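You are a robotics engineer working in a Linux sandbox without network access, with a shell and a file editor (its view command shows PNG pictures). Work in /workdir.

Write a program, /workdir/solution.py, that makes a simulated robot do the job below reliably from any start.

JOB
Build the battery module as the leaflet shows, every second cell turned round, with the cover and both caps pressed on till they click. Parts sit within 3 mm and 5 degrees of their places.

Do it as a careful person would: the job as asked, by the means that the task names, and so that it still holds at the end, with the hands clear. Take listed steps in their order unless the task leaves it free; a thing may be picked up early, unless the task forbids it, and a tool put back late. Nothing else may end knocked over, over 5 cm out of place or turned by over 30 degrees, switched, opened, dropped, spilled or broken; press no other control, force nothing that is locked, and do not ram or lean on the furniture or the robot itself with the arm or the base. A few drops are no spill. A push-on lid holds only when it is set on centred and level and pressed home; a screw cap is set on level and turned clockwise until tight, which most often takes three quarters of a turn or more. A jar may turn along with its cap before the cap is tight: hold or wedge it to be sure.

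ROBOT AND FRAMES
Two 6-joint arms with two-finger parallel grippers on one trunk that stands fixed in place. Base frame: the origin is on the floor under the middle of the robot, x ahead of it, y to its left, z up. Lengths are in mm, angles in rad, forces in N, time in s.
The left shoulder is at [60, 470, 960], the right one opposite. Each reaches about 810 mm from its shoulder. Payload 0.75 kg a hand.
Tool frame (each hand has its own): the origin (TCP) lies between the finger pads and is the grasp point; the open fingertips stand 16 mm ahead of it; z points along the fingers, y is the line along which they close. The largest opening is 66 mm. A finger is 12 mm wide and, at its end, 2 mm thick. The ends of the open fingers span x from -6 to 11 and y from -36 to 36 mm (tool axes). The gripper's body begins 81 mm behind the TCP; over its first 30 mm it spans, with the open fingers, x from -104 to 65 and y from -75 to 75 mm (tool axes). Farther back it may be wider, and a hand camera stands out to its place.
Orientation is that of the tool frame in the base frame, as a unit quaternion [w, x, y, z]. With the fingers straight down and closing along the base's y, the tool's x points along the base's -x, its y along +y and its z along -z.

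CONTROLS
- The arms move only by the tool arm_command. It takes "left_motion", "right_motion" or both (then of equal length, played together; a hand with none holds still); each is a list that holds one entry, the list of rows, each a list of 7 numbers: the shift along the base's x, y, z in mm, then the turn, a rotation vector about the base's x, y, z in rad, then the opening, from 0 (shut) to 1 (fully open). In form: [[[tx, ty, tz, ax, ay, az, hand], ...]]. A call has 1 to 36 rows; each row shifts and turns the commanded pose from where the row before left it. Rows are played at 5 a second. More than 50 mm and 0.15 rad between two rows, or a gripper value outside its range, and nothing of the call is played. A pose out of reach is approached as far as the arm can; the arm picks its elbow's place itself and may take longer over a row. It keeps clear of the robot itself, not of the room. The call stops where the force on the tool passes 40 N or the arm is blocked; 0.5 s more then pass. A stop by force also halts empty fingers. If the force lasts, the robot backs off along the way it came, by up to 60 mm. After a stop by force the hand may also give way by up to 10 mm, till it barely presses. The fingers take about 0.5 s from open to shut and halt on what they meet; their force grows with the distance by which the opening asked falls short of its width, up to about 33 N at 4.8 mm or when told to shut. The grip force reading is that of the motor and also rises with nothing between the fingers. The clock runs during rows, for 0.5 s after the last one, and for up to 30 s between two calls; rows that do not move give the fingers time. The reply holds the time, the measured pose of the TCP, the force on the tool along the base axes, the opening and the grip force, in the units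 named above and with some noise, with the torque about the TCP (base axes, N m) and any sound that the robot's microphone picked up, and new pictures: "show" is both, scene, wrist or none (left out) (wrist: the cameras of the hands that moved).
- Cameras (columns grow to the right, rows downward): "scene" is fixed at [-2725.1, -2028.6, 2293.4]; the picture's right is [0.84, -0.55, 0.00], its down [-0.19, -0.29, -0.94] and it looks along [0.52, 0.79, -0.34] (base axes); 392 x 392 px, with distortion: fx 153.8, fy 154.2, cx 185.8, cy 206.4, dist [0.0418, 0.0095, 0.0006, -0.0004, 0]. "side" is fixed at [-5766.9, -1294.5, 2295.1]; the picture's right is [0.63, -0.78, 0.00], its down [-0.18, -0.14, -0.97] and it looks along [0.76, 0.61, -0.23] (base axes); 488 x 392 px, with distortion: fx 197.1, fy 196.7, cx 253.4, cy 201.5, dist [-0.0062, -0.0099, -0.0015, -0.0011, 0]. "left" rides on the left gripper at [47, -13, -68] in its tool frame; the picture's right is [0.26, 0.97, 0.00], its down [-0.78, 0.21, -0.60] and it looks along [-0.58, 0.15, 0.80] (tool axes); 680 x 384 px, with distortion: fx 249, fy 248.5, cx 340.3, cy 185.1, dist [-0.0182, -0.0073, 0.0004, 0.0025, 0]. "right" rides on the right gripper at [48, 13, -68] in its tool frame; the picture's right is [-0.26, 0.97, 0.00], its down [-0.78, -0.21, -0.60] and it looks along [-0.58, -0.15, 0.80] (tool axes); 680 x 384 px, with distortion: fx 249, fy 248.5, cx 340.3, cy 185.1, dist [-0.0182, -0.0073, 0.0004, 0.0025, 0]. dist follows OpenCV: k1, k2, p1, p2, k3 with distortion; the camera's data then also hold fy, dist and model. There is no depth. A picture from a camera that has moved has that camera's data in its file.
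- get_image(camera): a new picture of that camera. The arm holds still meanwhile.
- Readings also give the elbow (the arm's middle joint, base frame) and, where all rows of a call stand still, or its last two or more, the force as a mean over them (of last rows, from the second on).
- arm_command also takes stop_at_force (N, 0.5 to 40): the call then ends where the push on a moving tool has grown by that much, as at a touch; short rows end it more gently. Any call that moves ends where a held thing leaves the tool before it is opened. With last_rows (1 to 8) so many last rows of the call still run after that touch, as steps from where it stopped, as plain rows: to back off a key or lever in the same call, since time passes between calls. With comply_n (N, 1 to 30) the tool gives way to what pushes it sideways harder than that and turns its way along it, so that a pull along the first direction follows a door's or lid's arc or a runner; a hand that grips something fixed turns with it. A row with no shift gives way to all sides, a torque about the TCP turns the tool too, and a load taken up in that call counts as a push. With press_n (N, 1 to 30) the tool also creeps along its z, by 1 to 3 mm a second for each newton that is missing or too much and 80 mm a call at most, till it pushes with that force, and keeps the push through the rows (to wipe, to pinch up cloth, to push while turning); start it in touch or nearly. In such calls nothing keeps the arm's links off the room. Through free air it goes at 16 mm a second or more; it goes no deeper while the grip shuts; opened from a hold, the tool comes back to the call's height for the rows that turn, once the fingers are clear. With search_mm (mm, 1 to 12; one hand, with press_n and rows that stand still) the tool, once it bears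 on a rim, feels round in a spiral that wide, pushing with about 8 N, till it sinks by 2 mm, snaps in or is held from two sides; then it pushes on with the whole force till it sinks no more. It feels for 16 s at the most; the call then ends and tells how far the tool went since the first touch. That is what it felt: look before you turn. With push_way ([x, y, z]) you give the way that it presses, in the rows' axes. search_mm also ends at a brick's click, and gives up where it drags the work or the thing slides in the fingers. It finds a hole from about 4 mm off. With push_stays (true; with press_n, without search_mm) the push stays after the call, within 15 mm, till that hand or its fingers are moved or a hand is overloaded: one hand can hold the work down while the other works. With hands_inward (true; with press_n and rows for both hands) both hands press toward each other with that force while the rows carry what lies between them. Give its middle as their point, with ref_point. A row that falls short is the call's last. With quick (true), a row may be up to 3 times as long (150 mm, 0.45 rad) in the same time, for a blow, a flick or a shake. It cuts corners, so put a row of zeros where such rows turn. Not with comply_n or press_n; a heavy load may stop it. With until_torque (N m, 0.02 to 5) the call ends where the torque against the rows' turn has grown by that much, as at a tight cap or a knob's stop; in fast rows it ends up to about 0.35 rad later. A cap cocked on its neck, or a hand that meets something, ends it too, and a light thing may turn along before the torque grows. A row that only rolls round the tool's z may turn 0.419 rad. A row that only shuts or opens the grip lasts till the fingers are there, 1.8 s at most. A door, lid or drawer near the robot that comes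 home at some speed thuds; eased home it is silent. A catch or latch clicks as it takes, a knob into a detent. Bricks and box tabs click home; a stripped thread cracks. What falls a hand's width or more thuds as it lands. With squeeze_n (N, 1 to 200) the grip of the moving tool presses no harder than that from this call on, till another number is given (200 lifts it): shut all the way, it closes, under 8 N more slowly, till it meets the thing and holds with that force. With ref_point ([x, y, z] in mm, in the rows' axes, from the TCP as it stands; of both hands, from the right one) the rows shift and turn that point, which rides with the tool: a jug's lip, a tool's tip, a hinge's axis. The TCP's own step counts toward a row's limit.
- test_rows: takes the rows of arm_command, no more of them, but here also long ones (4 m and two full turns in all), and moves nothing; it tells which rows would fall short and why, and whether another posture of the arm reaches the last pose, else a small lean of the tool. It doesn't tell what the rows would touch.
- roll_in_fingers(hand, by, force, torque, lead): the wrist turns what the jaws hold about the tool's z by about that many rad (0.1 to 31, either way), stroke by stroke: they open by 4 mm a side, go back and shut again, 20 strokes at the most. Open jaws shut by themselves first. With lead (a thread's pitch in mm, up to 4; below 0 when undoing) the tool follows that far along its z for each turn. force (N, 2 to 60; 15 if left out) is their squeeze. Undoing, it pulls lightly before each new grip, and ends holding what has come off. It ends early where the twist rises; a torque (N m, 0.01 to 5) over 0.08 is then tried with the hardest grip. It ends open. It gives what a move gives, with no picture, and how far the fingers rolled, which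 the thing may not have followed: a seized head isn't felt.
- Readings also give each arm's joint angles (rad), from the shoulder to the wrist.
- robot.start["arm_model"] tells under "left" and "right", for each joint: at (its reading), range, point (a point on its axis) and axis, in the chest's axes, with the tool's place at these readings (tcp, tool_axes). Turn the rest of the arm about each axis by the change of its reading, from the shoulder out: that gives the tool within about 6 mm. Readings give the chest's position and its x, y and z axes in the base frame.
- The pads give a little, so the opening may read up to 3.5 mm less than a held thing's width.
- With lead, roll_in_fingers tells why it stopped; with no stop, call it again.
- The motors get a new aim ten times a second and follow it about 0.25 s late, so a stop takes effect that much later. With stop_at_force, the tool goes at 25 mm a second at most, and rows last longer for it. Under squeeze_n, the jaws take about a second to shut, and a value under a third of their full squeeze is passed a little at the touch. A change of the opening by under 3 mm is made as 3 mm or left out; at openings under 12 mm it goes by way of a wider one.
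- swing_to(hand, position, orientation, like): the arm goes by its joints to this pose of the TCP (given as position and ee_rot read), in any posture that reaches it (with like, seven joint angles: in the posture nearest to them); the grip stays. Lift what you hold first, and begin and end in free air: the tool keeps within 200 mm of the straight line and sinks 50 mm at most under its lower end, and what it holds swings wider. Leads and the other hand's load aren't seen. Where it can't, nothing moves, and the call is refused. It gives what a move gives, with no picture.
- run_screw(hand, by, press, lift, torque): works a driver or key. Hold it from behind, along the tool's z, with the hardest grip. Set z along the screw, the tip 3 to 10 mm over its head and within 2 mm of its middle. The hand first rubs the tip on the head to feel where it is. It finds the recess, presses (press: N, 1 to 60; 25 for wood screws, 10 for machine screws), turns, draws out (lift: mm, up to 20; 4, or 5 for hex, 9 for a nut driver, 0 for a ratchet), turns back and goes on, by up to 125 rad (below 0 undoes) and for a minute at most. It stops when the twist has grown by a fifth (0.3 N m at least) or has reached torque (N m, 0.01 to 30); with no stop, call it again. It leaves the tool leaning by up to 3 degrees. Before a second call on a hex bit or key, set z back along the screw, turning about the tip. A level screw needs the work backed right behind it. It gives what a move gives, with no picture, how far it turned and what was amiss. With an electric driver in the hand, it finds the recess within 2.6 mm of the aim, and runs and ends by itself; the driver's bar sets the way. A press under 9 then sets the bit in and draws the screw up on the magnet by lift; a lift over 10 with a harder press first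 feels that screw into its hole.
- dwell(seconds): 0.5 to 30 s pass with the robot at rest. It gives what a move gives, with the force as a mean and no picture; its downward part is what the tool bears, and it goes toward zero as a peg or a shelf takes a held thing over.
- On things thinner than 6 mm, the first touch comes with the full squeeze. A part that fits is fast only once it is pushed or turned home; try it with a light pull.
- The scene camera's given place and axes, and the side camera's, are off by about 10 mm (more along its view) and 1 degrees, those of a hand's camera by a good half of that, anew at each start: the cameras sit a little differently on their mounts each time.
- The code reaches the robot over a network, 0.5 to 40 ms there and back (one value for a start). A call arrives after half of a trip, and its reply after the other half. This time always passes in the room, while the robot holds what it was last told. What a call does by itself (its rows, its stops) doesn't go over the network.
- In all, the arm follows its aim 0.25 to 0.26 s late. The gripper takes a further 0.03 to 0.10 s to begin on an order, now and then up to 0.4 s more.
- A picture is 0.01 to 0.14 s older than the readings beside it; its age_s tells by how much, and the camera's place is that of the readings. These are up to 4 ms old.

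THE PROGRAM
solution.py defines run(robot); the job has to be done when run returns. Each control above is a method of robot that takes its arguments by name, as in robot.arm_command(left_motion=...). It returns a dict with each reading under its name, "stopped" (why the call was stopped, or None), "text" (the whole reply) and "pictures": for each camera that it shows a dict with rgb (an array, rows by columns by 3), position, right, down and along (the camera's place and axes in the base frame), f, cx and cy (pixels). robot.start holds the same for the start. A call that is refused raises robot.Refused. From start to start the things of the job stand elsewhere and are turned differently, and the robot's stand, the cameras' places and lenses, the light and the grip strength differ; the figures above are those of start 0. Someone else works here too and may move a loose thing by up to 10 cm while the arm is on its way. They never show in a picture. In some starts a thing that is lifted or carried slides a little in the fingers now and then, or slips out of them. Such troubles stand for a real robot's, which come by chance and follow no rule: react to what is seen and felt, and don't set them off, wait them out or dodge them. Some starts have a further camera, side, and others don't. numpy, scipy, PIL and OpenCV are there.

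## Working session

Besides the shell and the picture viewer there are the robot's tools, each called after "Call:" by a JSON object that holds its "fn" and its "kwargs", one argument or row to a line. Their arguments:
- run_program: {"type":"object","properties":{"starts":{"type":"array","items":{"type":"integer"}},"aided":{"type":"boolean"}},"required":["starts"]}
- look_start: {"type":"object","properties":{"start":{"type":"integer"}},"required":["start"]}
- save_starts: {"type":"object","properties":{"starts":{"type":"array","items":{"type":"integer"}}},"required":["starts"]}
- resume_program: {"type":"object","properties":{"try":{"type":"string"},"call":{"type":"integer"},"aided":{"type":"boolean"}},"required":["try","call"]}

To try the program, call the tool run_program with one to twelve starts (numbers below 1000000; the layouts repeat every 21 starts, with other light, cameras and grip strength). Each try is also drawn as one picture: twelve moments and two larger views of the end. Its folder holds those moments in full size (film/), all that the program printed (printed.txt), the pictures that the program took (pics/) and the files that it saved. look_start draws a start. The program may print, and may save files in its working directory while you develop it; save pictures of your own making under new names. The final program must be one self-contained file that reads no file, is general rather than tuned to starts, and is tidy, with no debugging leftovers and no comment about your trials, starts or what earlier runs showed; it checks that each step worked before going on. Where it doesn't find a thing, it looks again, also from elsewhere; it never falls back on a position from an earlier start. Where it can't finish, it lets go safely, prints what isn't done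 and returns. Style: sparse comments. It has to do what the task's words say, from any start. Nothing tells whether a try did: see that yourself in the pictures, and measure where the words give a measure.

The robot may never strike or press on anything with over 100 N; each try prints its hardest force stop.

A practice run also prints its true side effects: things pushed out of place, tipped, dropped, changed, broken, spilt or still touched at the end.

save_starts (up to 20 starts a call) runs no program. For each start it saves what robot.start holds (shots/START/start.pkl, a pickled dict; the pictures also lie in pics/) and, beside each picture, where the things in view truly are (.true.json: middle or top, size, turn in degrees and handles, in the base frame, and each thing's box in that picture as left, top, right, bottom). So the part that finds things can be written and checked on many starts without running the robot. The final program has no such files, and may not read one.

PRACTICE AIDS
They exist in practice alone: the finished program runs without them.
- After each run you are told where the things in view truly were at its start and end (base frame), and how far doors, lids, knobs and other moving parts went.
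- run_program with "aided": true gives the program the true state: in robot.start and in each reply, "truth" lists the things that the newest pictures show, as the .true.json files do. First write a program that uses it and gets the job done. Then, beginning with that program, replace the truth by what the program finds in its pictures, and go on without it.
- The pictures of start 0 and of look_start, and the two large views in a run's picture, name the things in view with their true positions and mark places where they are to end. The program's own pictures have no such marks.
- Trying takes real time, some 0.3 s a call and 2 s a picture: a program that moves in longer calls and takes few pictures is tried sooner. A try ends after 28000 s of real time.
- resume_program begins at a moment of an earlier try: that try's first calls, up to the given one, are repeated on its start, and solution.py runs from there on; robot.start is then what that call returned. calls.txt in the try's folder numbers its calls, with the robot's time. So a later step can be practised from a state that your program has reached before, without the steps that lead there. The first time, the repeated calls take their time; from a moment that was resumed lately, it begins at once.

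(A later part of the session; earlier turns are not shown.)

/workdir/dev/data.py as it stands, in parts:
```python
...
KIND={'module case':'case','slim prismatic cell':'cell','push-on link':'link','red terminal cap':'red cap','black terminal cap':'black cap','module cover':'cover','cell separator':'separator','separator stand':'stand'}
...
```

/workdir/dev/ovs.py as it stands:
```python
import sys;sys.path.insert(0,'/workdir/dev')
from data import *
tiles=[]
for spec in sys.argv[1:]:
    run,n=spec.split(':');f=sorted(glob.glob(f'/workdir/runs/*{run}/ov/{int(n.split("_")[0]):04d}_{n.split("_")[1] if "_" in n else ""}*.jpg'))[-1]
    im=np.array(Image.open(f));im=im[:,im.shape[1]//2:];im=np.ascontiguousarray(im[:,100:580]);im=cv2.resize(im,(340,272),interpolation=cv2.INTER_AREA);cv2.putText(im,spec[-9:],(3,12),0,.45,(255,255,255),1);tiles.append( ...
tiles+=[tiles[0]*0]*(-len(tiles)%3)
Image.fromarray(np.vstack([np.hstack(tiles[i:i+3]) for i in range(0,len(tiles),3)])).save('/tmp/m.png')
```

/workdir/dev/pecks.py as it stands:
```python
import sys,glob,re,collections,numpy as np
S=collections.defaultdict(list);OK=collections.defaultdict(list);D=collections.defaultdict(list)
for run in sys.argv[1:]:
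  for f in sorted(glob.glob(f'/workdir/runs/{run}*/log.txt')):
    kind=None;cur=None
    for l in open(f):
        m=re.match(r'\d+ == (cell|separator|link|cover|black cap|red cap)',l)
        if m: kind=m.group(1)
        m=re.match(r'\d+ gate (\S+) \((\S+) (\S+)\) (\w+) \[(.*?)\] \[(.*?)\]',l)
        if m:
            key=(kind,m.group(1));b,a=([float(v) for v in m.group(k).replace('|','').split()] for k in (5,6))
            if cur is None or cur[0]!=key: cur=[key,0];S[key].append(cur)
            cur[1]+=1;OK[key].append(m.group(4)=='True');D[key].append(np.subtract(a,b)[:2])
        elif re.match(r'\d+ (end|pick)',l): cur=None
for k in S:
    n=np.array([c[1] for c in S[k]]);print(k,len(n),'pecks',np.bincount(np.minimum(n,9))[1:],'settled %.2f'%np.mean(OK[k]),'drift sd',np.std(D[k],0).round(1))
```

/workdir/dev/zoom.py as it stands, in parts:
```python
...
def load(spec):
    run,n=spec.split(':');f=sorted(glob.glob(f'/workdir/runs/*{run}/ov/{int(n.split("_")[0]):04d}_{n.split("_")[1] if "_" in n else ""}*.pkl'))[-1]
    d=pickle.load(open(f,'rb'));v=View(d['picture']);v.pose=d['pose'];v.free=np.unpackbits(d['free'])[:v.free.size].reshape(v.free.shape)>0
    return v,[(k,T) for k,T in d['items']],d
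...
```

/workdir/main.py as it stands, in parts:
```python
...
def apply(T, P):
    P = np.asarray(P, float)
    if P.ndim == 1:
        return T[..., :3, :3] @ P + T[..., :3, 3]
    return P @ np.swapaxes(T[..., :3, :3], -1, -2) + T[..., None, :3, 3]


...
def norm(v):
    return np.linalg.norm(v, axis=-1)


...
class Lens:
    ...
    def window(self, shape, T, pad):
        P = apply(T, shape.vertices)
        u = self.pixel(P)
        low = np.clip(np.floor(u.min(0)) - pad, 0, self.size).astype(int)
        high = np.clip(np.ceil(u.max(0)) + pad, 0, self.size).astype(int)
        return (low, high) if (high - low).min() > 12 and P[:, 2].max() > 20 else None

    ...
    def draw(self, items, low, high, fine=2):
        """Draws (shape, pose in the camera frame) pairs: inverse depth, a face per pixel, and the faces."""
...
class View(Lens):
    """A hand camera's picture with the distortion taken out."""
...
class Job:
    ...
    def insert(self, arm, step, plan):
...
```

View /tmp/m.png

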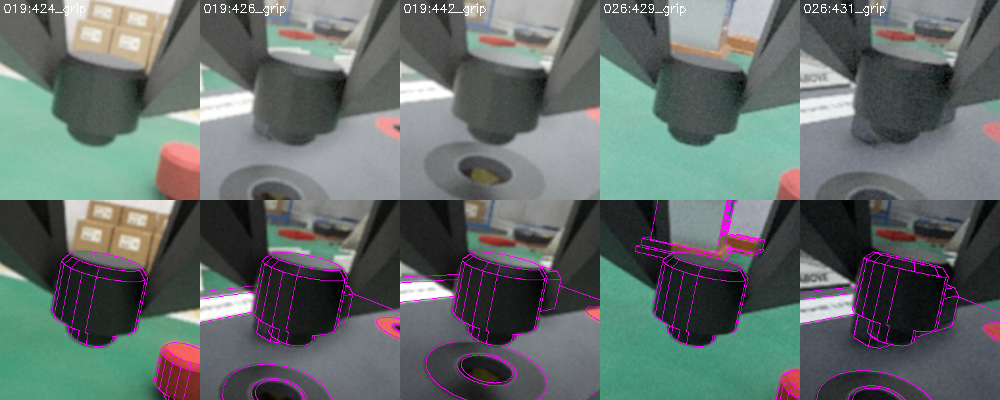

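```bash
cd /workdir; cat src/f_world.py
```

```text
# ---------------------------------------------------------------- what is where

Sighting = namedtuple("Sighting", "arm q thing pose information gradient")
ARM_SPREAD = np.array([5, 5, 5, 0.012, 0.012, 0.004, 0.015, 0.015, 0.015, 0.05, 0.05, 0.05,
                       0.7, 0.7, 0.7, 0.005, 0.005, 0.005])
ON_TABLE = np.array([300, 300, 0.1, 0.001, 0.001, 3])
TUMBLED = np.array([30, 30, 12, 0.3, 0.3, 0.3])
NEARBY = np.array([3, 3, 0.1, 0.001, 0.001, 0.05])
NUDGED = np.array([3, 3, 0.3, 0.02, 0.02, 0.05])
ROUGHLY = np.array([15, 15, 0.1, 0.001, 0.001, 0.5])
NOISE = np.diag(np.array([0.25, 0.25, 0.3, 0.003, 0.003, 0.002]) ** 2)
PLAY = np.diag(np.array([0.5, 0.5, 0.1, 0.001, 0.001, 0.005]) ** 2)
MAP_STEP = 5.0


class Thing:
    """A part at rest. Once it has moved, a new Thing stands for it."""

    def __init__(self, kind, pose, spread=ON_TABLE, loose=True):
        self.kind, self.shape, self.loose = kind, SHAPES[kind], loose
        self.pose = self.anchor = pose
        self.prior = np.diag(np.asarray(spread, float) ** -2.0)
        if loose:
            A = np.kron(np.eye(2), pose[:3, :3])
            self.prior = A.T @ self.prior @ A
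        self.prior[5, 5] += 1e5 * (self.shape.turns == 0)
        self.index, self.seen, self.favour, self.stray = None, 0.0, 0.0, False
        self.start, self.spotted = None, 0.0  # its first fit, and from how far away its way of lying was told

    def upright(self):
        return self.pose[2, 2] > 0.98

    def on_mat(self):
        return underside(self.shape, self.pose) < 9

    def middle(self):
        return apply(self.pose, self.shape.middle)


def trial(view, kind, pose, spread, others):
    """A part that may lie about here, and its fit to the picture."""
    limits = np.linalg.inv(Thing(kind, pose, np.minimum(spread, TUMBLED / 2) + NOISE.diagonal() ** 0.5).prior)
    close = norm(pose[:3, 3] - view.pose[:3, 3]) < 200
    reaches = (24, 12, 6, 3, 3) if kind not in SMALL else (12, 6, 3, 3) if close else (6, 3, 3)
    fit = view.fit(SHAPES[kind], inv(view.pose) @ pose, limits, others, reaches)
    thing = Thing(kind, view.pose @ fit.pose if fit and spread is TUMBLED else pose, spread)
    if fit:
        thing.start, thing.spotted = fit.pose, norm(apply(fit.pose, thing.shape.middle))
    return thing, fit


def way_of_lying(view, cap, others):
    """The cap at this spot, lying in the way that its shading suggests."""
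    shape, options = cap.shape, [(9.0, cap)]
    x, y, _ = apply(view.pose @ cap.start, shape.middle)
    window = view.window(shape, cap.start, 12)
    for rest in [UPRIGHT] + FALLS[cap.kind]:
        for yaw in np.arange(8 if rest.degrees == 90 else 1) * np.pi / 4:
            other, fit = trial(view, cap.kind, planar(x, y, 0, yaw) @ rest_pose(cap.kind, rest), ON_TABLE, others)
            if fit and fit.match > 0.5:
                options.append((view.unlikeness([(shape, fit.pose)] + others, *window) - fit.match / 2, other))
    return min(options, key=lambda option: option[0])[1]


class World:
    def __init__(self, arms):
        self.arms, self.things, self.past, self.sightings = arms, [], [], []
        self.covariance = np.diag(np.tile(ARM_SPREAD, len(arms)) ** 2)
        self.settled = 0
        self.grid = np.stack(np.meshgrid(*(np.arange(*AREA[:, k], MAP_STEP) for k in (0, 1)), indexing="ij"), -1)
        self.mat = np.zeros(self.grid.shape[:2])
        self.table, self.boards, self.lost, self.fallen = None, [], {}, set()

    def add(self, thing):
        thing.index = len(self.covariance)
        self.covariance = np.pad(self.covariance, (0, 6))
        self.covariance[-6:, -6:] = np.linalg.inv(thing.prior)
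        self.things.append(thing)
        return thing

    def remove(self, thing):
        if thing in self.things:
            self.things.remove(thing)
            self.past.append(thing)

    def renew(self, thing):
        self.remove(thing)
        own = slice(thing.index, thing.index + 6)
        fresh = Thing(thing.kind, thing.pose, loose=thing.loose)
        fresh.prior, fresh.seen, fresh.favour = np.linalg.inv(self.covariance[own, own] + PLAY), thing.seen, thing.favour
        return self.add(fresh)

    def all(self, kind):
        return [thing for thing in self.things if thing.kind == kind]

    def lacking(self):
        """The kinds of which a part has not been found."""
        have = [t.kind for t in self.things] + [arm.held.kind for arm in self.arms if arm.held]
        if "stand" not in have and "separator" not in have:
            return [k for k in KINDS if have.count(k) < KINDS[k][0] and k not in ("stand", "separator")]
        return [k for k in KINDS if have.count(k) < KINDS[k][0] and k != "rack"]

    def linearise(self, arm, q, pose):
        """A pose as the camera has it, and how that changes with the arm's errors."""
        tool, base = arm.pose(q), arm.base()
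        J = np.c_[adjoint(base), arm.jacobian(q, np.zeros(3)), adjoint(tool)]
        first = 18 * self.arms.index(arm)
        return inv(tool @ arm.mount) @ pose, -adjoint(inv(pose)) @ J, np.arange(first, first + 18)

    def adjust(self, rounds):
        """Bundle adjustment of the arms' errors and the things' poses."""
        things = self.things + self.past
        for _ in range(rounds):
            H, g = np.zeros_like(self.covariance), np.zeros(len(self.covariance))
            for i, arm in enumerate(self.arms):
                own = np.arange(18 * i, 18 * i + 18)
                H[own, own], g[own] = ARM_SPREAD ** -2.0, -arm.errors * ARM_SPREAD ** -2.0
            for thing in things:
                own = slice(thing.index, thing.index + 6)
                H[own, own], g[own] = thing.prior, thing.prior @ log(inv(thing.pose) @ thing.anchor)
            for i, s in enumerate(self.sightings):
                pose, J, columns = self.linearise(s.arm, s.q, s.thing.pose)
                J, columns = np.c_[J, np.eye(6)], np.r_[columns, s.thing.index + np.arange(6)]
                r = log(inv(pose) @ s.pose) + s.gradient
                w = 1 / (1 + r @ s.information @ r / 30) if i < self.settled else 1
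                H[np.ix_(columns, columns)] += w * J.T @ s.information @ J
                g[columns] += w * J.T @ s.information @ r
            self.covariance, self.settled = np.linalg.inv(H), len(self.sightings)
            step = self.covariance @ g
            for i, arm in enumerate(self.arms):
                arm.errors = arm.errors + step[18 * i:18 * i + 18]
            for thing in things:
                thing.pose = thing.pose @ exp(step[thing.index:thing.index + 6])

    def scene(self, arm, view, without=None):
        items = [(t.shape, inv(view.pose) @ t.pose) for t in self.things if t is not without]
        return items + ([(arm.held.shape, inv(arm.mount) @ arm.held.pose)] if arm.held else [])

    def measure(self, arm, view, thing, start=None):
        """Fits a thing to the picture and keeps the sighting if it is good."""
        expected, J, columns = self.linearise(arm, view.q, thing.pose)
        J, columns = np.c_[J, np.eye(6)], np.r_[columns, thing.index + np.arange(6)]
        spread = 2 * J @ self.covariance[np.ix_(columns, columns)] @ J.T + 4 * NOISE
        doubt = np.sqrt(np.trace(spread[:3, :3])) * view.focal[0] / norm(apply(expected, thing.shape.middle))
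        reaches = (7, 3, 3) if start is not None else (5, 3) if doubt < 2 else (10, 5, 3) if doubt < 6 else (24, 12, 6, 3)
        others = self.scene(arm, view, thing)
        fit = view.fit(thing.shape, expected, spread, others, reaches, start)
        if fit is None or fit.match < 0.55 or fit.hits < 12:
            return False
        shown, alike, _ = view.agreement([(thing.shape, fit.pose)] + others)
        if thing.kind == "separator" and not thing.loose:  # only its thin top shows
            thing.stray |= view.stray(fit.pose, others) > 25
            alike += 0.4 * (fit.match > 0.75)
        if shown < 0.08 * thing.loose or alike < 0.6:
            return False
        H = fit.information / 2
        soft = np.linalg.solve(np.eye(6) + H @ NOISE, H)
        offset = np.linalg.solve(H + 1e-3 * np.linalg.inv(spread), fit.gradient / 2)
        self.sightings.append(Sighting(arm, view.q, thing, fit.pose, (soft + soft.T) / 2, offset))
        thing.seen += fit.match * min(shown, 0.8)
        if thing.kind in ("cell", "cover"):
            thing.favour += view.favour([(thing.shape, fit.pose)] + others)
        view.measured[thing] = fit.match
        return True

    def observe(self, arm, view, kinds=KINDS):
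        """Checks the known things against a picture, and searches it for those that are lacking."""
        view.pose = arm.pose(view.q) @ arm.mount
        gone = []
        for thing in sorted(self.things, key=lambda t: -norm(t.shape.high - t.shape.low)):
            items = [(thing.shape, inv(view.pose) @ thing.pose)] + self.scene(arm, view, thing)
            shown, alike, bare = view.agreement(items)
            if shown < (0.1 if thing.loose else 0.02) or norm(items[0][1][:3, 3]) > 620 or thing in view.measured:
                continue
            before = self.covariance[18 * self.arms.index(arm) + 11, 18 * self.arms.index(arm) + 11]
            if self.measure(arm, view, thing):
                if before > 0.01 ** 2:
                    self.adjust(2)
                    view.pose = arm.pose(view.q) @ arm.mount
            elif shown > 0.45 and (bare > 0.3 or thing.seen < 0.6) and thing.loose:
                gone.append(thing)
        for thing in gone:
            self.remove(thing)
            self.lost[thing.kind] = thing.middle()[:2]
        if self.settled < len(self.sightings):
            self.adjust(2)
        view.pose = arm.pose(view.q) @ arm.mount
        for kind in self.lacking():
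            if kind in kinds:
                self.discover(arm, view, kind)
        for thing in list(view.measured):
            if thing.loose and thing.kind in FALLS and norm(thing.middle() - view.pose[:3, 3]) < 0.7 * thing.spotted:
                self.reconsider(arm, view, thing)
        for thing in [t for t in self.things if t.loose and t.favour < -8]:
            self.remove(thing)
            self.measure(arm, view, self.add(Thing(thing.kind, thing.pose @ HALF_TURN, NEARBY)))

    def reconsider(self, arm, view, thing):
        """Tells anew, from a closer view, in which way a part lies."""
        self.things.remove(thing)
        count = len(self.things)
        self.discover(arm, view, thing.kind)
        for other in self.things[count:count + 1]:
            if norm(other.middle() - thing.middle()) < 40:
                thing.spotted, turned = other.spotted, other.pose[:3, 2] @ thing.pose[:3, 2] < 0.95
                if turned and (view.measured[other] > view.measured[thing] or not thing.shape.turns):
                    return self.past.append(thing)
                self.remove(other)
        self.things.append(thing)

    def take_stock(self, views):
        """Searches the pictures for the large parts first, since bits of them can pass for small ones."""
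        for kinds in (("case", "rack", "cover", "cell"), KINDS):
            for arm, view in views:
                self.observe(arm, view, kinds)
        for arm, view in views:
            self.map(arm, view)
        self.chart()

    def unexplained(self, arm, view, by_colour=False):
        """The pixels that no known thing covers, or also those where it has another colour."""
        _, index, faces = view.draw(self.scene(arm, view), (0, 0), view.size, 1)
        covered = (index > 0) & (SUITS[faces[index, 1].astype(int), view.hues] > 0.3 if by_colour else True)
        return view.free & (cv2.dilate(np.uint8(covered), np.ones((3, 3), np.uint8)) == 0)

    def tumbled(self, arm, view, kind, free):
        """Parts in any pose, each fitted both as lying on the table and as leaning, with how well they fit."""
        shape, others, found = SHAPES[kind], self.scene(arm, view), []
        for rest in [UPRIGHT] + FALLS.get(kind, []):
            for _, pose in search(view, free, kind, rest)[:3]:
                for spread in [ON_TABLE] * (rest.height is None) + [TUMBLED] * (kind not in SMALL):
                    thing, fit = trial(view, kind, pose, spread, others)
                    if fit and fit.hits >= 20 and underside(shape, view.pose @ fit.pose) > -6:
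                        shown, alike, _ = view.agreement([(shape, fit.pose)] + others)
                        found.append((fit.match * min(alike + 0.1, 1) * min(shown + 0.6, 1) + 0.1 - 0.06 * (spread is TUMBLED), thing))
        if not shape.turns:
            found = [(merit, way_of_lying(view, thing, others)) for merit, thing in found if merit > 0.74 and all(
                merit >= other or norm(thing.middle() - rival.middle()) > 20 for other, rival in found)]
        return found

    def discover(self, arm, view, kind):
        free = self.unexplained(arm, view, kind in self.fallen)
        found = [(2, Thing(kind, stand.pose @ T)) for stand in self.all("stand") for T in RACK if kind == "separator"]
        if kind in self.fallen:
            found += self.tumbled(arm, view, kind, free)
        else:
            found += [(quality, Thing(kind, pose, loose=kind != "case")) for quality, pose in search(view, free, kind)]
        for quality, thing in sorted(found, key=lambda f: -f[0]):
            if quality < 0.74 or kind not in self.lacking():
                return
            parts, pose = [thing], thing.pose
            if kind in SMALL and not on_mat(view, free, SHAPES[kind], pose):
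                continue
            if kind == "rack":
                parts = [Thing("stand", pose)] + [Thing("separator", pose @ T) for T in RACK]
                fit = view.fit(SHAPES[kind], inv(view.pose) @ pose, np.diag([10, 10, 5, 0.03, 0.03, 0.1]) ** 2,
                               self.scene(arm, view), (10, 5, 3))
                if fit is None or fit.match < 0.6:
                    continue
                for part in parts:
                    part.start = fit.pose @ inv(pose) @ part.pose
            if any(norm((t.middle() - p.middle())[:2]) < 22 for t in self.things for p in parts if t.kind != "stand"):
                continue
            for part in parts:
                self.add(part)
            if sum(self.measure(arm, view, p, inv(view.pose) @ p.pose if p.start is None else p.start) for p in parts) > len(parts) / 2:
                self.adjust(2)
                view.pose = arm.pose(view.q) @ arm.mount
            else:
                del self.things[-len(parts):], self.sightings[self.settled:]
                self.covariance = self.covariance[:parts[0].index, :parts[0].index]

    def map(self, arm, view):
        """Tallies where the bare mat shows, and tells where it does from close by."""
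        P = apply(inv(view.pose), np.dstack([self.grid, np.full(self.mat.shape, TABLE)]))
        u = np.rint(view.pixel(P)).astype(int)
        inside = (P[..., 2] > 40) & (norm(P) < 750) & ((u >= 0) & (u < view.size)).all(-1)
        x, y = u[inside].T
        tally = np.zeros(self.mat.shape)
        tally[inside] = self.unexplained(arm, view)[y, x] * np.where(view.hues[y, x] == GREEN, 1, -0.5)
        self.mat += tally
        return (tally > 0) & (norm(P) < 480)

    def on_table(self, points):
        return self.table[tuple(np.clip((points - AREA[0]) // MAP_STEP, 0, np.array(self.table.shape) - 1).astype(int).T)]

    def chart(self):
        """Finds the table's outline, and takes what else stands on it for a board that leans back."""
        outline = np.zeros(self.mat.shape, np.uint8)
        cv2.fillConvexPoly(outline, cv2.convexHull(cv2.findNonZero(cv2.erode(np.uint8(self.mat >= 1), np.ones((3, 3))))), 1)
        self.table = outline > 0
        other = cv2.morphologyEx(np.uint8((self.mat < -0.9) & self.table), cv2.MORPH_OPEN, np.ones((7, 25), np.uint8))
        count, labels = cv2.connectedComponents(other)
        self.boards = []
        for label in range(1, count):
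            columns = np.flatnonzero((labels == label).any(0))
            x, y = self.grid[(labels == label)[:, columns].argmax(0), columns].T
            inner = slice(len(x) // 6, len(x) - len(x) // 6)
            slope, foot = np.polyfit(y[inner] - y.mean(), x[inner], 1)
            if np.ptp(y) > 250 and abs(slope) < 0.6 and foot > 450:
                pose = planar(foot - 5, y.mean(), TABLE, -np.arctan(slope)) @ frame(R=turn(1, 0.4))
                self.boards.append((pose, np.array([[(0, 200), (-np.ptp(y) / 2, np.ptp(y) / 2), (0, 310)]])))
                self.table &= labels != label
```

```bash
cd /workdir; python3 dev/pecks.py 043 044 | cut -c1-220; cd dev; cat t_see.py | head -40; S=200 python3 zoom.py "black cap" 40 044_start2026:519_see 044_start2026:521_see 044_start2026:525_see 044_start2026:532_see 044_start2026:535_see
```

```text
('cell', '95') 40 pecks [38  2] settled 0.98 drift sd [1.6 1.4]
('cell', '56') 40 pecks [35  4  0  1] settled 0.98 drift sd [1.4 1.9]
('cell', '18') 40 pecks [37  2  0  0  0  0  0  0  1] settled 0.82 drift sd [1.2 1.1]
('separator', '76.50') 31 pecks [22  3  3  0  2  0  0  0  1] settled 0.80 drift sd [1.4 1.3]
('separator', '36') 31 pecks [31] settled 1.00 drift sd [2. 2.]
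('link', '12') 30 pecks [27  3] settled 0.94 drift sd [1.2 1.2]
('cover', '8.20') 10 pecks [7 1 0 2] settled 0.41 drift sd [0.6 1. ]
('black cap', '6') 11 pecks [7 2 0 0 0 0 0 0 2] settled 0.95 drift sd [0.5 0.5]
('red cap', '6') 10 pecks [7 1 1 0 0 0 0 0 1] settled 0.52 drift sd [0.7 0.7]
"""replay of observe() on a saved picture: t_see.py start129:392 KIND"""
import sys;sys.path.insert(0,'/workdir/dev')
from data import *
import main
main.dbg=lambda *a:None;main.snap=lambda *a:None
def load(spec):
    run,n=spec.split(':');n=int(n);d=sorted(glob.glob(f'/workdir/runs/*{run}'))[-1]
    c=[f for f in sorted(glob.glob(d+'/ck/*.pkl')) if int(f.split('/')[-1][:4])<n][-1]
    job=pickle.load(open(c,'rb'))[1]
    for t in job.world.things: t.shape=SHAPES[t.kind]
    rec=pickle.load(open(f'{d}/ov/{n:04d}_see.pkl','rb'))
    tr=[t for t in trace(d.split('/')[-1]) if t[0]==n][-1]
    side='left' if 'left_motion' in tr[2] else 'right';arm=job.arms[side=='right']
    arm.take(dict(tr[3],pictures={side:rec['picture']}))
    return job,arm,arm.view(),rec
if __name__=='__main__':
  for spec in sys.argv[2:]:
    kind=sys.argv[1].replace('_',' ')
    job,arm,view,rec=load(spec);W=job.world;view.pose=arm.pose(view.q)@arm.mount
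    print(spec)
    for t in W.all(kind):
        if not t.loose: continue
        items=[(t.shape,inv(view.pose)@t.pose)]+W.scene(arm,view,t)
        d=norm(t.middle()-view.pose[:3,3])
        if d>250: continue
        print('  dist %.0f spotted %.0f seen %.2f agree'%(d,t.spotted,t.seen),np.array(view.agreement(items)),t.middle(),t.pose[2,:3])
        of=view.fit
        def ff(*a,**k):
            f=of(*a,**k);print('    fit',f and (round(f.match,2),f.hits,np.array(view.agreement([(t.shape,f.pose)]+items[1:]))));return f
        view.fit=ff;print('    measure',W.measure(arm,view,t));view.fit=of
    print('  truth',[(np.round(t['centre']),t.get('yaw')) for t in rec['truth'] if KIND.get(t['name'])==kind])
```

View /tmp/m.png

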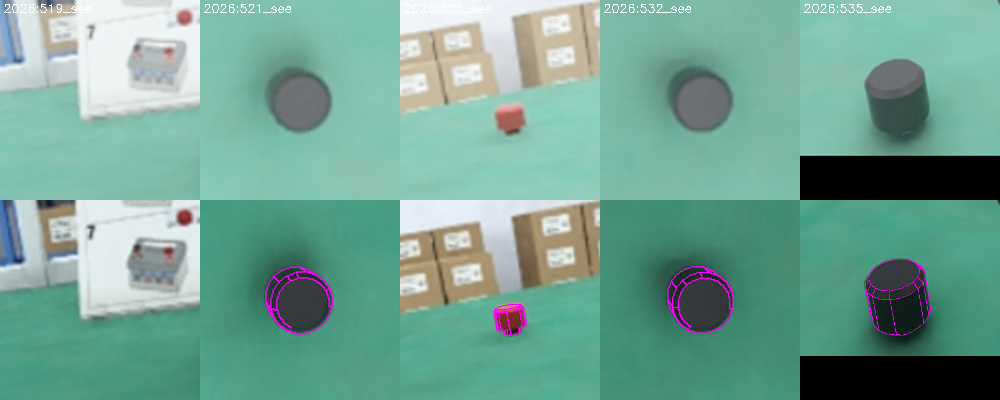

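```bash
cd /workdir/dev; python3 t_see.py black_cap 044_start2026:519 044_start2026:525 044_start2026:530 044_start2026:535; python3 ovs.py 044_start2026:519 044_start2026:525 044_start2026:535
```

```text
044_start2026:519
  dist 132 spotted inf seen 0.00 agree [1.   0.62 0.3 ] [420.98  74.68 751.  ] [-0. -0.  1.]
    fit (np.float64(0.93), np.int64(150), array([1.  , 0.6 , 0.33]))
    measure False
  truth [(array([419.,  74., 751.]), -72.0)]
044_start2026:525
  truth [(array([419.,  74., 751.]), -72.0)]
044_start2026:530
  truth [(array([419.,  74., 751.]), -72.0)]
044_start2026:535
  truth [(array([419.,  74., 751.]), -72.0)]
```

View /tmp/m.png

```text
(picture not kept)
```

```bash
cd /workdir/dev; cat > /tmp/t1.py <<'E'
import sys;sys.path.insert(0,'/workdir/dev')
from zoom import *
import random
rows=[];mats=[]
fs=glob.glob('/workdir/runs/04[134]_*/ov/*_see.pkl');random.seed(1);random.shuffle(fs)
n=0
for f in fs:
    d=pickle.load(open(f,'rb'));items=[(SHAPES[k],T) for k,T in d['items'] if k]
    c=[i for i,(k,T) in enumerate([x for x in d['items'] if x[0]]) if k=='black cap' and 40<T[2,3] and norm(T[:3,3])<260 and (d['pose']@T)[2,3]<770]
    if not c: continue
    v=View(d['picture']);v.pose=d['pose'];v.free=np.unpackbits(d['free'])[:v.free.size].reshape(v.free.shape)>0
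    items=[items[c[0]]]+[x for i,x in enumerate(items) if i!=c[0]]
    w=v.window(*items[0],25)
    if w is None: continue
    low,high=w;_,index,faces=v.draw(items,low,high,1);area=np.s_[low[1]:high[1],low[0]:high[0]]
    own=cv2.erode(np.uint8((faces[index,0]==0)&v.free[area]),np.ones((3,3)))>0
    if own.sum()<150: continue
    h,s,val=cv2.split(cv2.cvtColor(v.smooth[0.6]/255,cv2.COLOR_RGB2HSV))
    level=np.median(val[(v.hues==GREEN)&v.free])
    g=own&(v.hues[area]==GREEN)
    bg=(cv2.dilate(np.uint8(index>0),np.ones((5,5)))==0)&v.free[area]&(v.hues[area]==GREEN)
    q=lambda a,m,p:np.percentile(a[area][m],p).round(2) if m.sum()>10 else None
    print(f.split('/')[-3][-9:],f[-12:-8],'green share %.2f'%(g.sum()/own.sum()),'level %.2f'%level,'cap v/level',q(val/level,g,[10,50,90]),'sat',q(s,g,[50,90]),'| mat v/level',q(val/level,bg,[1,5,50]),'sat',q(s,bg,[5,50]))
    n+=1
    if n>24: break
E
python3 /tmp/t1.py; grep -n "GREEN\|DARK" ../src/*.py | cut -c1-170
```

```text
_start130 0426 green share 0.11 level 0.72 cap v/level [0.31 0.33 0.39] sat [0.42 0.5 ] | mat v/level [0.74 0.84 0.96] sat [0.4  0.47]
_start130 0416 green share 0.13 level 0.61 cap v/level [0.22 0.24 0.35] sat [0.46 0.52] | mat v/level [0.38 0.62 1.  ] sat [0.39 0.46]
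_start133 0488 green share 0.16 level 0.58 cap v/level [0.33 0.36 0.38] sat [0.44 0.5 ] | mat v/level [0.64 0.76 0.97] sat [0.46 0.49]
_start127 0474 green share 0.06 level 0.74 cap v/level [0.35 0.41 0.59] sat [0.34 0.39] | mat v/level [0.62 0.74 0.93] sat [0.38 0.46]
_start126 0189 green share 0.10 level 0.59 cap v/level [0.21 0.26 0.43] sat [0.49 0.58] | mat v/level [0.65 0.84 1.14] sat [0.42 0.48]
_start126 0179 green share 0.10 level 0.63 cap v/level [0.22 0.28 0.38] sat [0.45 0.55] | mat v/level [0.76 0.92 1.09] sat [0.42 0.48]
_start129 0486 green share 0.26 level 0.59 cap v/level [0.29 0.37 0.53] sat [0.4  0.48] | mat v/level [0.65 0.74 0.93] sat [0.43 0.46]
_start127 0512 green share 0.02 level 0.79 cap v/level None sat None | mat v/level [0.71 0.8  0.93] sat [0.39 0.44]
_start128 0347 green share 0.02 level 0.49 cap v/level [0.32 0.36 0.43] sat [0.38 0.43] | mat v/level [0.66 0.74 0.91] sat [0.42 0.5 ]
_start132 0544 green share 0.08 level 0.62 cap v/level [0.26 0.29 0.37] sat [0.39 0.43] | mat v/level [0.52 0.69 0.95] sat [0.39 0.42]
_start127 0515 green share 0.01 level 0.71 cap v/level None sat None | mat v/level [0.64 0.75 0.96] sat [0.39 0.43]
_start132 0562 green share 0.01 level 0.68 cap v/level [0.16 0.21 0.36] sat [0.52 0.61] | mat v/level [0.48 0.66 0.99] sat [0.37 0.41]
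_start131 0349 green share 0.06 level 0.49 cap v/level [0.31 0.34 0.41] sat [0.37 0.41] | mat v/level [0.63 0.75 0.96] sat [0.42 0.45]
_start129 0482 green share 0.07 level 0.56 cap v/level [0.36 0.39 0.51] sat [0.34 0.45] | mat v/level [0.66 0.76 0.94] sat [0.44 0.48]
start1003 0136 green share 0.08 level 0.55 cap v/level [0.29 0.31 0.35] sat [0.41 0.49] | mat v/level [0.61 0.75 0.98] sat [0.44 0.49]
start2026 0527 green share 0.13 level 0.55 cap v/level [0.3  0.34 0.39] sat [0.43 0.55] | mat v/level [0.69 0.82 0.98] sat [0.5  0.53]
start2026 0532 green share 0.13 level 0.56 cap v/level [0.3  0.33 0.4 ] sat [0.41 0.54] | mat v/level [0.68 0.81 0.97] sat [0.5  0.52]
_start130 0428 green share 0.12 level 0.58 cap v/level [0.21 0.25 0.36] sat [0.48 0.52] | mat v/level [0.37 0.62 0.99] sat [0.4  0.47]
_start132 0128 green share 0.11 level 0.69 cap v/level [0.27 0.29 0.35] sat [0.44 0.49] | mat v/level [0.65 0.74 0.93] sat [0.4  0.43]
start2017 0414 green share 0.08 level 0.63 cap v/level [0.24 0.26 0.33] sat [0.43 0.53] | mat v/level [0.4  0.64 0.98] sat [0.41 0.45]
start1003 0613 green share 0.21 level 0.59 cap v/level [0.19 0.23 0.33] sat [0.49 0.56] | mat v/level [0.46 0.62 0.95] sat [0.44 0.49]
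_start127 0466 green share 0.00 level 0.75 cap v/level None sat None | mat v/level [0.7  0.77 0.93] sat [0.43 0.47]
_start126 0540 green share 0.14 level 0.68 cap v/level [0.26 0.29 0.39] sat [0.43 0.5 ] | mat v/level [0.55 0.66 0.92] sat [0.44 0.5 ]
_start129 0473 green share 0.15 level 0.58 cap v/level [0.29 0.34 0.42] sat [0.47 0.53] | mat v/level [0.6  0.73 0.96] sat [0.47 0.49]
_start129 0501 green share 0.19 level 0.57 cap v/level [0.22 0.31 0.43] sat [0.51 0.58] | mat v/level [0.44 0.56 0.89] sat [0.45 0.49]
../src/c_vision.py:3:GREEN, BLUE, RED, ORANGE, YELLOW, DARK, GREY, WHITE = range(8)
../src/c_vision.py:5:for paints, hues in (("mat", {GREEN: 1}), ("blue", {BLUE: 1}), ("red", {RED: 1}), ("yellow", {YELLOW: 1}),
../src/c_vision.py:6:                     ("wood orange copper", {ORANGE: 1}), ("black ring hole", {DARK: 1, GREY: 0.4}),
../src/c_vision.py:7:                     ("white", {WHITE: 1, GREY: 0.5}), ("vent steel case floor", {GREY: 1, WHITE: 0.7, DARK: 0.6}),
../src/c_vision.py:8:                     ("cover handle", {GREY: 1, DARK: 0.9}), ("pit", dict.fromkeys(range(8), 0.8))):
../src/c_vision.py:139:        bare = core @ (1.0 * (hues == GREEN)) / (core.sum() + 30.0)
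../src/d_search.py:6:         "red cap": (1, 3, [RED]), "black cap": (1, 3, [DARK])}
../src/d_search.py:48:    beside[GREEN] = 1
../src/d_search.py:95:    seeds = cv2.dilate(np.uint8((seen != GREEN) & (seen != 8)), np.ones((3, 3), np.uint8)) > 0
../src/d_search.py:96:    for hue in needed + [GREEN]:
../src/d_search.py:97:        seeds &= cv2.blur(np.float32(seen == hue), (int(size / step) + 3,) * 2) > (0.1 if hue == GREEN else 0.008)
../src/d_search.py:123:    return len(hues) > 12 and (hues == GREEN).mean() > 0.68
../src/f_world.py:280:        tally[inside] = self.unexplained(arm, view)[y, x] * np.where(view.hues[y, x] == GREEN, 1, -0.5)
```

```bash
cd /workdir/dev; cat > t_slip.py <<'E'
"""replay of the slip decisions in logged runs: t_slip.py 041 043 .."""
import sys;sys.path.insert(0,'/workdir/dev')
from zoom import *
import re
for run in sorted(sum([glob.glob(f'/workdir/runs/{r}_*') for r in sys.argv[1:]],[])):
    L=open(run+'/log.txt').read().split('\n');prev=None
    calls=sorted({int(l.split()[0]) for l in L if ' slip? ' in l})
    for n in calls:
        k0=max(i for i,l in enumerate(L) if ' slip? ' in l and int(l.split()[0])==n)
        g=[l for l in L[k0:] if ' grip ' in l][0]
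        first=[l for l in L if ' slip? ' in l and int(l.split()[0])==n][0]
        before=[l for l in L[:k0] if ' grip ' in l or ' width ' in l][-1]
        v,items,d=load(f'{run.split("/")[-1]}:{n}_grip');k,T=items[0]
        x=np.array(re.findall(r'-?\d+\.\d+',g[g.index('['):g.index(']')]),float);x[3:]=np.radians(x[3:])
        T0=T@inv(exp(x));others=[(SHAPES[a],b) for a,b in items[1:] if a]
        f0=v.fit(SHAPES[k],T0,np.diag([.2,.2,.2,.005,.005,.005])**2,others,(3,));f1=v.fit(SHAPES[k],T,np.diag([.2,.2,.2,.005,.005,.005])**2,others,(3,))
        c=[t for t in d['truth'] if KIND.get(t['name'])==k];mid=apply(d['pose']@T,SHAPES[k].middle);mid0=apply(d['pose']@T0,SHAPES[k].middle)
        m=min(c,key=lambda t:norm(t['centre']-mid)) if c else None
        tilt=lambda T:np.degrees(np.arccos(abs((d['pose']@T)[2,2])))
        print(run[-8:],n,k[:9],'first' if 'width' in before else 'later',first.split()[2],'old',f0 and '%.2f/%d'%(f0.match,f0.hits),'new',f1 and '%.2f/%d'%(f1.match,f1.hits),'d %.1f'%norm(mid-mid0),m and 'dz %.1f->%.1f tilt %.0f->%.0f true %s'%((mid0-m['centre'])[2],(mid-m['centre'])[2],tilt(T0),tilt(T),m.get('tilt')))
E
python3 t_slip.py 041 043 044 2>&1 | cut -c1-150
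```

```text
start126 53 cell later 0.53 old 0.53/170 new 0.69/262 d 0.8 dz -0.2->-0.1 tilt 1->1 true 1
start127 36 cell first 0.24 old 0.25/76 new 0.82/300 d 8.6 dz 8.9->0.3 tilt 1->1 true 1
start127 419 cover first 0.04 old 0.05/21 new 0.75/311 d 13.3 dz 11.3->-0.7 tilt 0->2 true 1
start127 508 black cap first 0.67 old 0.44/45 new 0.91/103 d 2.6 dz -1.3->-3.8 tilt 1->34 true 44
start127 540 black cap later 0.56 old 0.58/57 new 0.70/71 d 2.9 dz 0.4->-0.6 tilt 0->0 true 0
start127 557 black cap later 0.65 old 0.65/58 new 0.93/65 d 2.2 dz -0.7->-2.0 tilt 0->5 true 1
start128 91 cell later 0.73 old 0.75/402 new 0.94/481 d 2.9 dz 3.3->0.4 tilt 0->1 true 1
start128 405 red cap later 0.51 old 0.50/77 new 0.71/125 d 0.5 dz -0.2->-0.6 tilt 90->81 true 92
start129 46 cell later 0.32 old 0.28/163 new 0.86/503 d 6.8 dz 6.8->0.1 tilt 0->1 true 1
start129 81 cell later 0.36 old 0.37/194 new 0.97/466 d 6.5 dz 8.0->1.5 tilt 0->1 true 0
start129 186 cell first 0.60 old 0.42/279 new 0.72/477 d 3.4 dz -0.8->0.7 tilt 0->0 true 0
start129 493 black cap first 0.53 old 0.44/45 new 0.79/73 d 5.7 dz -0.5->5.0 tilt 0->8 true 44
start129 526 black cap later 0.15 old 0.15/9 new 0.95/82 d 7.7 dz 5.9->-0.1 tilt 1->37 true 39
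start129 541 black cap later 0.01 old 0.01/2 new 0.99/93 d 6.9 dz -2.0->-0.2 tilt 22->38 true 38
start130 62 cell first 0.35 old 0.35/168 new 0.90/466 d 4.8 dz -3.2->-0.2 tilt 0->1 true 1
start131 109 cell later 0.59 old 0.60/268 new 0.67/294 d 0.5 dz 0.4->0.6 tilt 0->1 true 1
start131 140 cell first 0.22 old 0.19/106 new 0.97/550 d 8.0 dz 8.5->0.5 tilt 0->1 true 1
start131 321 cover later 0.12 old 0.12/73 new 0.85/582 d 7.1 dz 7.5->0.4 tilt 0->1 true 1
start131 395 red cap first 0.36 old 0.34/39 new 0.48/74 d 4.8 dz -1.6->-5.2 tilt 0->4 true 91
start132 397 link later 0.69 old 0.69/32 new 0.97/38 d 1.0 dz 2.6->2.0 tilt 0->4 true 3
start132 471 link first 0.35 old 0.35/45 new 0.94/128 d 11.5 dz 9.9->-0.2 tilt 0->9 true 10
start132 513 cover later 0.15 old 0.15/77 new 0.84/446 d 7.3 dz 8.0->0.7 tilt 1->1 true 0
start132 711 black cap later 0.42 old 0.47/45 new 0.61/41 d 1.8 dz -0.9->0.6 tilt 0->18 true 177
start132 724 black cap later 0.33 old 0.32/30 new 0.64/65 d 6.5 dz 0.7->-5.3 tilt 4->8 true 164
start132 733 black cap later 0.39 old 0.42/50 new 0.64/75 d 2.9 dz -6.1->-7.9 tilt 8->20 true 166
start132 743 black cap later 0.24 old 0.26/29 new 0.63/66 d 9.0 dz -6.6->2.2 tilt 16->23 true 160
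start132 764 black cap later 0.42 old 0.54/70 new 0.79/63 d 4.6 dz 1.6->-2.2 tilt 13->15 true 154
start132 784 black cap later 0.40 old 0.46/33 new 0.89/75 d 1.6 dz -5.4->-3.8 tilt 4->2 true 179
start132 808 black cap later 0.46 old 0.46/50 new 0.60/60 d 8.8 dz -1.0->-8.5 tilt 1->13 true 178
start133 496 black cap later 0.54 old 0.55/54 new 0.60/55 d 1.3 dz 0.4->-0.2 tilt 0->1 true 0
start133 912 red cap later 0.58 old 0.57/46 new 0.78/68 d 4.3 dz 0.1->3.0 tilt 1->34 true 80
start133 922 red cap later 0.38 old 0.40/54 new 0.73/108 d 1.0 dz 5.6->5.8 tilt 1->36 true 46
start133 932 red cap later 0.37 old 0.36/51 new 0.96/138 d 5.0 dz 7.4->2.6 tilt 1->10 true 11
tart1003 108 cell later 0.42 old 0.45/168 new 0.63/263 d 0.5 dz 0.3->0.1 tilt 0->1 true 2
tart1003 227 cell later 0.58 old 0.55/179 new 0.65/218 d 1.0 dz 0.6->0.2 tilt 3->2 true 4
tart1003 245 cell later 0.61 old 0.59/218 new 0.71/245 d 1.1 dz 0.7->0.2 tilt 3->2 true 3
tart1003 254 cell later 0.44 old 0.45/157 new 0.63/237 d 0.4 dz 0.3->-0.1 tilt 2->2 true 2
tart1003 260 cell later 0.47 old 0.45/160 new 0.62/229 d 1.1 dz 0.2->-0.3 tilt 2->2 true 3
tart1003 265 cell later 0.44 old 0.43/159 new 0.60/229 d 0.9 dz 0.0->-0.1 tilt 2->2 true 3
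tart1003 274 cell later 0.33 old 0.33/130 new 0.59/249 d 2.8 dz 0.4->-0.1 tilt 2->4 true 3
tart1003 283 cell later 0.42 old 0.46/200 new 0.65/261 d 1.8 dz -0.0->0.3 tilt 2->3 true 2
tart1003 298 cell later 0.25 old 0.25/114 new 0.60/233 d 2.0 dz 1.3->0.3 tilt 2->4 true 3
tart1003 304 cell later 0.47 old 0.44/179 new 0.62/236 d 1.0 dz 0.8->0.3 tilt 4->3 true 3
tart1003 416 link later 0.51 old 0.51/62 new 0.75/76 d 0.4 dz -0.1->-0.3 tilt 0->2 true 0
tart1005 148 cell later 0.40 old 0.38/215 new 0.58/336 d 0.4 dz 0.2->0.3 tilt 2->1 true 1
tart1005 586 cover later 0.64 old 0.64/325 new 0.73/381 d 0.4 dz -0.2->0.0 tilt 0->1 true 1
tart1005 605 cover later 0.64 old 0.63/326 new 0.74/393 d 0.3 dz 0.7->0.8 tilt 1->1 true 1
tart2017 84 cell later 0.38 old 0.38/219 new 0.93/472 d 4.2 dz 4.9->0.7 tilt 0->0 true 1
tart2017 369 cover later 0.07 old 0.07/47 new 0.78/376 d 4.7 dz 4.8->0.2 tilt 0->0 true 0
tart2019 424 black cap first 0.67 old 0.92/104 new 0.88/97 d 1.9 dz -0.1->-0.3 tilt 0->1 true 0
tart2019 442 black cap later 0.71 old 0.72/81 new 0.79/93 d 1.6 dz -0.4->-1.0 tilt 0->0 true 0
tart2019 455 black cap later 0.58 old 0.58/61 new 0.66/75 d 0.4 dz 0.1->-0.3 tilt 1->2 true 0
tart2020 142 cell later 0.41 old 0.40/168 new 0.78/333 d 2.8 dz 3.7->1.0 tilt 0->0 true 0
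tart2020 358 cover later 0.19 old 0.20/134 new 0.82/528 d 4.9 dz 5.0->0.1 tilt 0->0 true 0
tart2020 394 black cap later 0.27 old 0.26/28 new 0.94/86 d 2.8 dz 3.7->0.9 tilt 1->1 true 1
tart2021 79 cell later 0.38 old 0.37/149 new 0.94/351 d 5.8 dz 6.6->0.8 tilt 0->0 true 0
tart2021 136 cell later 0.33 old 0.31/117 new 0.68/241 d 6.1 dz 5.9->-0.1 tilt 0->0 true 1
tart2021 247 separator later 0.64 old 0.65/99 new 0.95/144 d 2.3 dz 8.8->6.5 tilt 0->2 true 1
tart2021 448 red cap later 0.14 old 0.18/16 new 0.93/77 d 2.2 dz 3.2->1.6 tilt 0->0 true 0
tart2026 181 cell first 0.47 old 0.49/234 new 0.58/283 d 0.6 dz 0.1->0.6 tilt 0->0 true 0
tart2026 431 black cap later 0.63 old 0.61/61 new 0.83/58 d 6.5 dz 0.1->-3.1 tilt 0->8 true 0
tart2034 138 cell first 0.30 old 0.34/111 new 0.74/287 d 8.5 dz 7.0->0.4 tilt 0->1 true 2
tart2034 157 cell later 0.52 old 0.53/273 new 0.60/338 d 2.1 dz -0.2->0.3 tilt 0->1 true 1
tart2034 274 link later 0.53 old 0.56/29 new 0.95/43 d 2.8 dz 3.5->0.8 tilt 0->1 true 2
```

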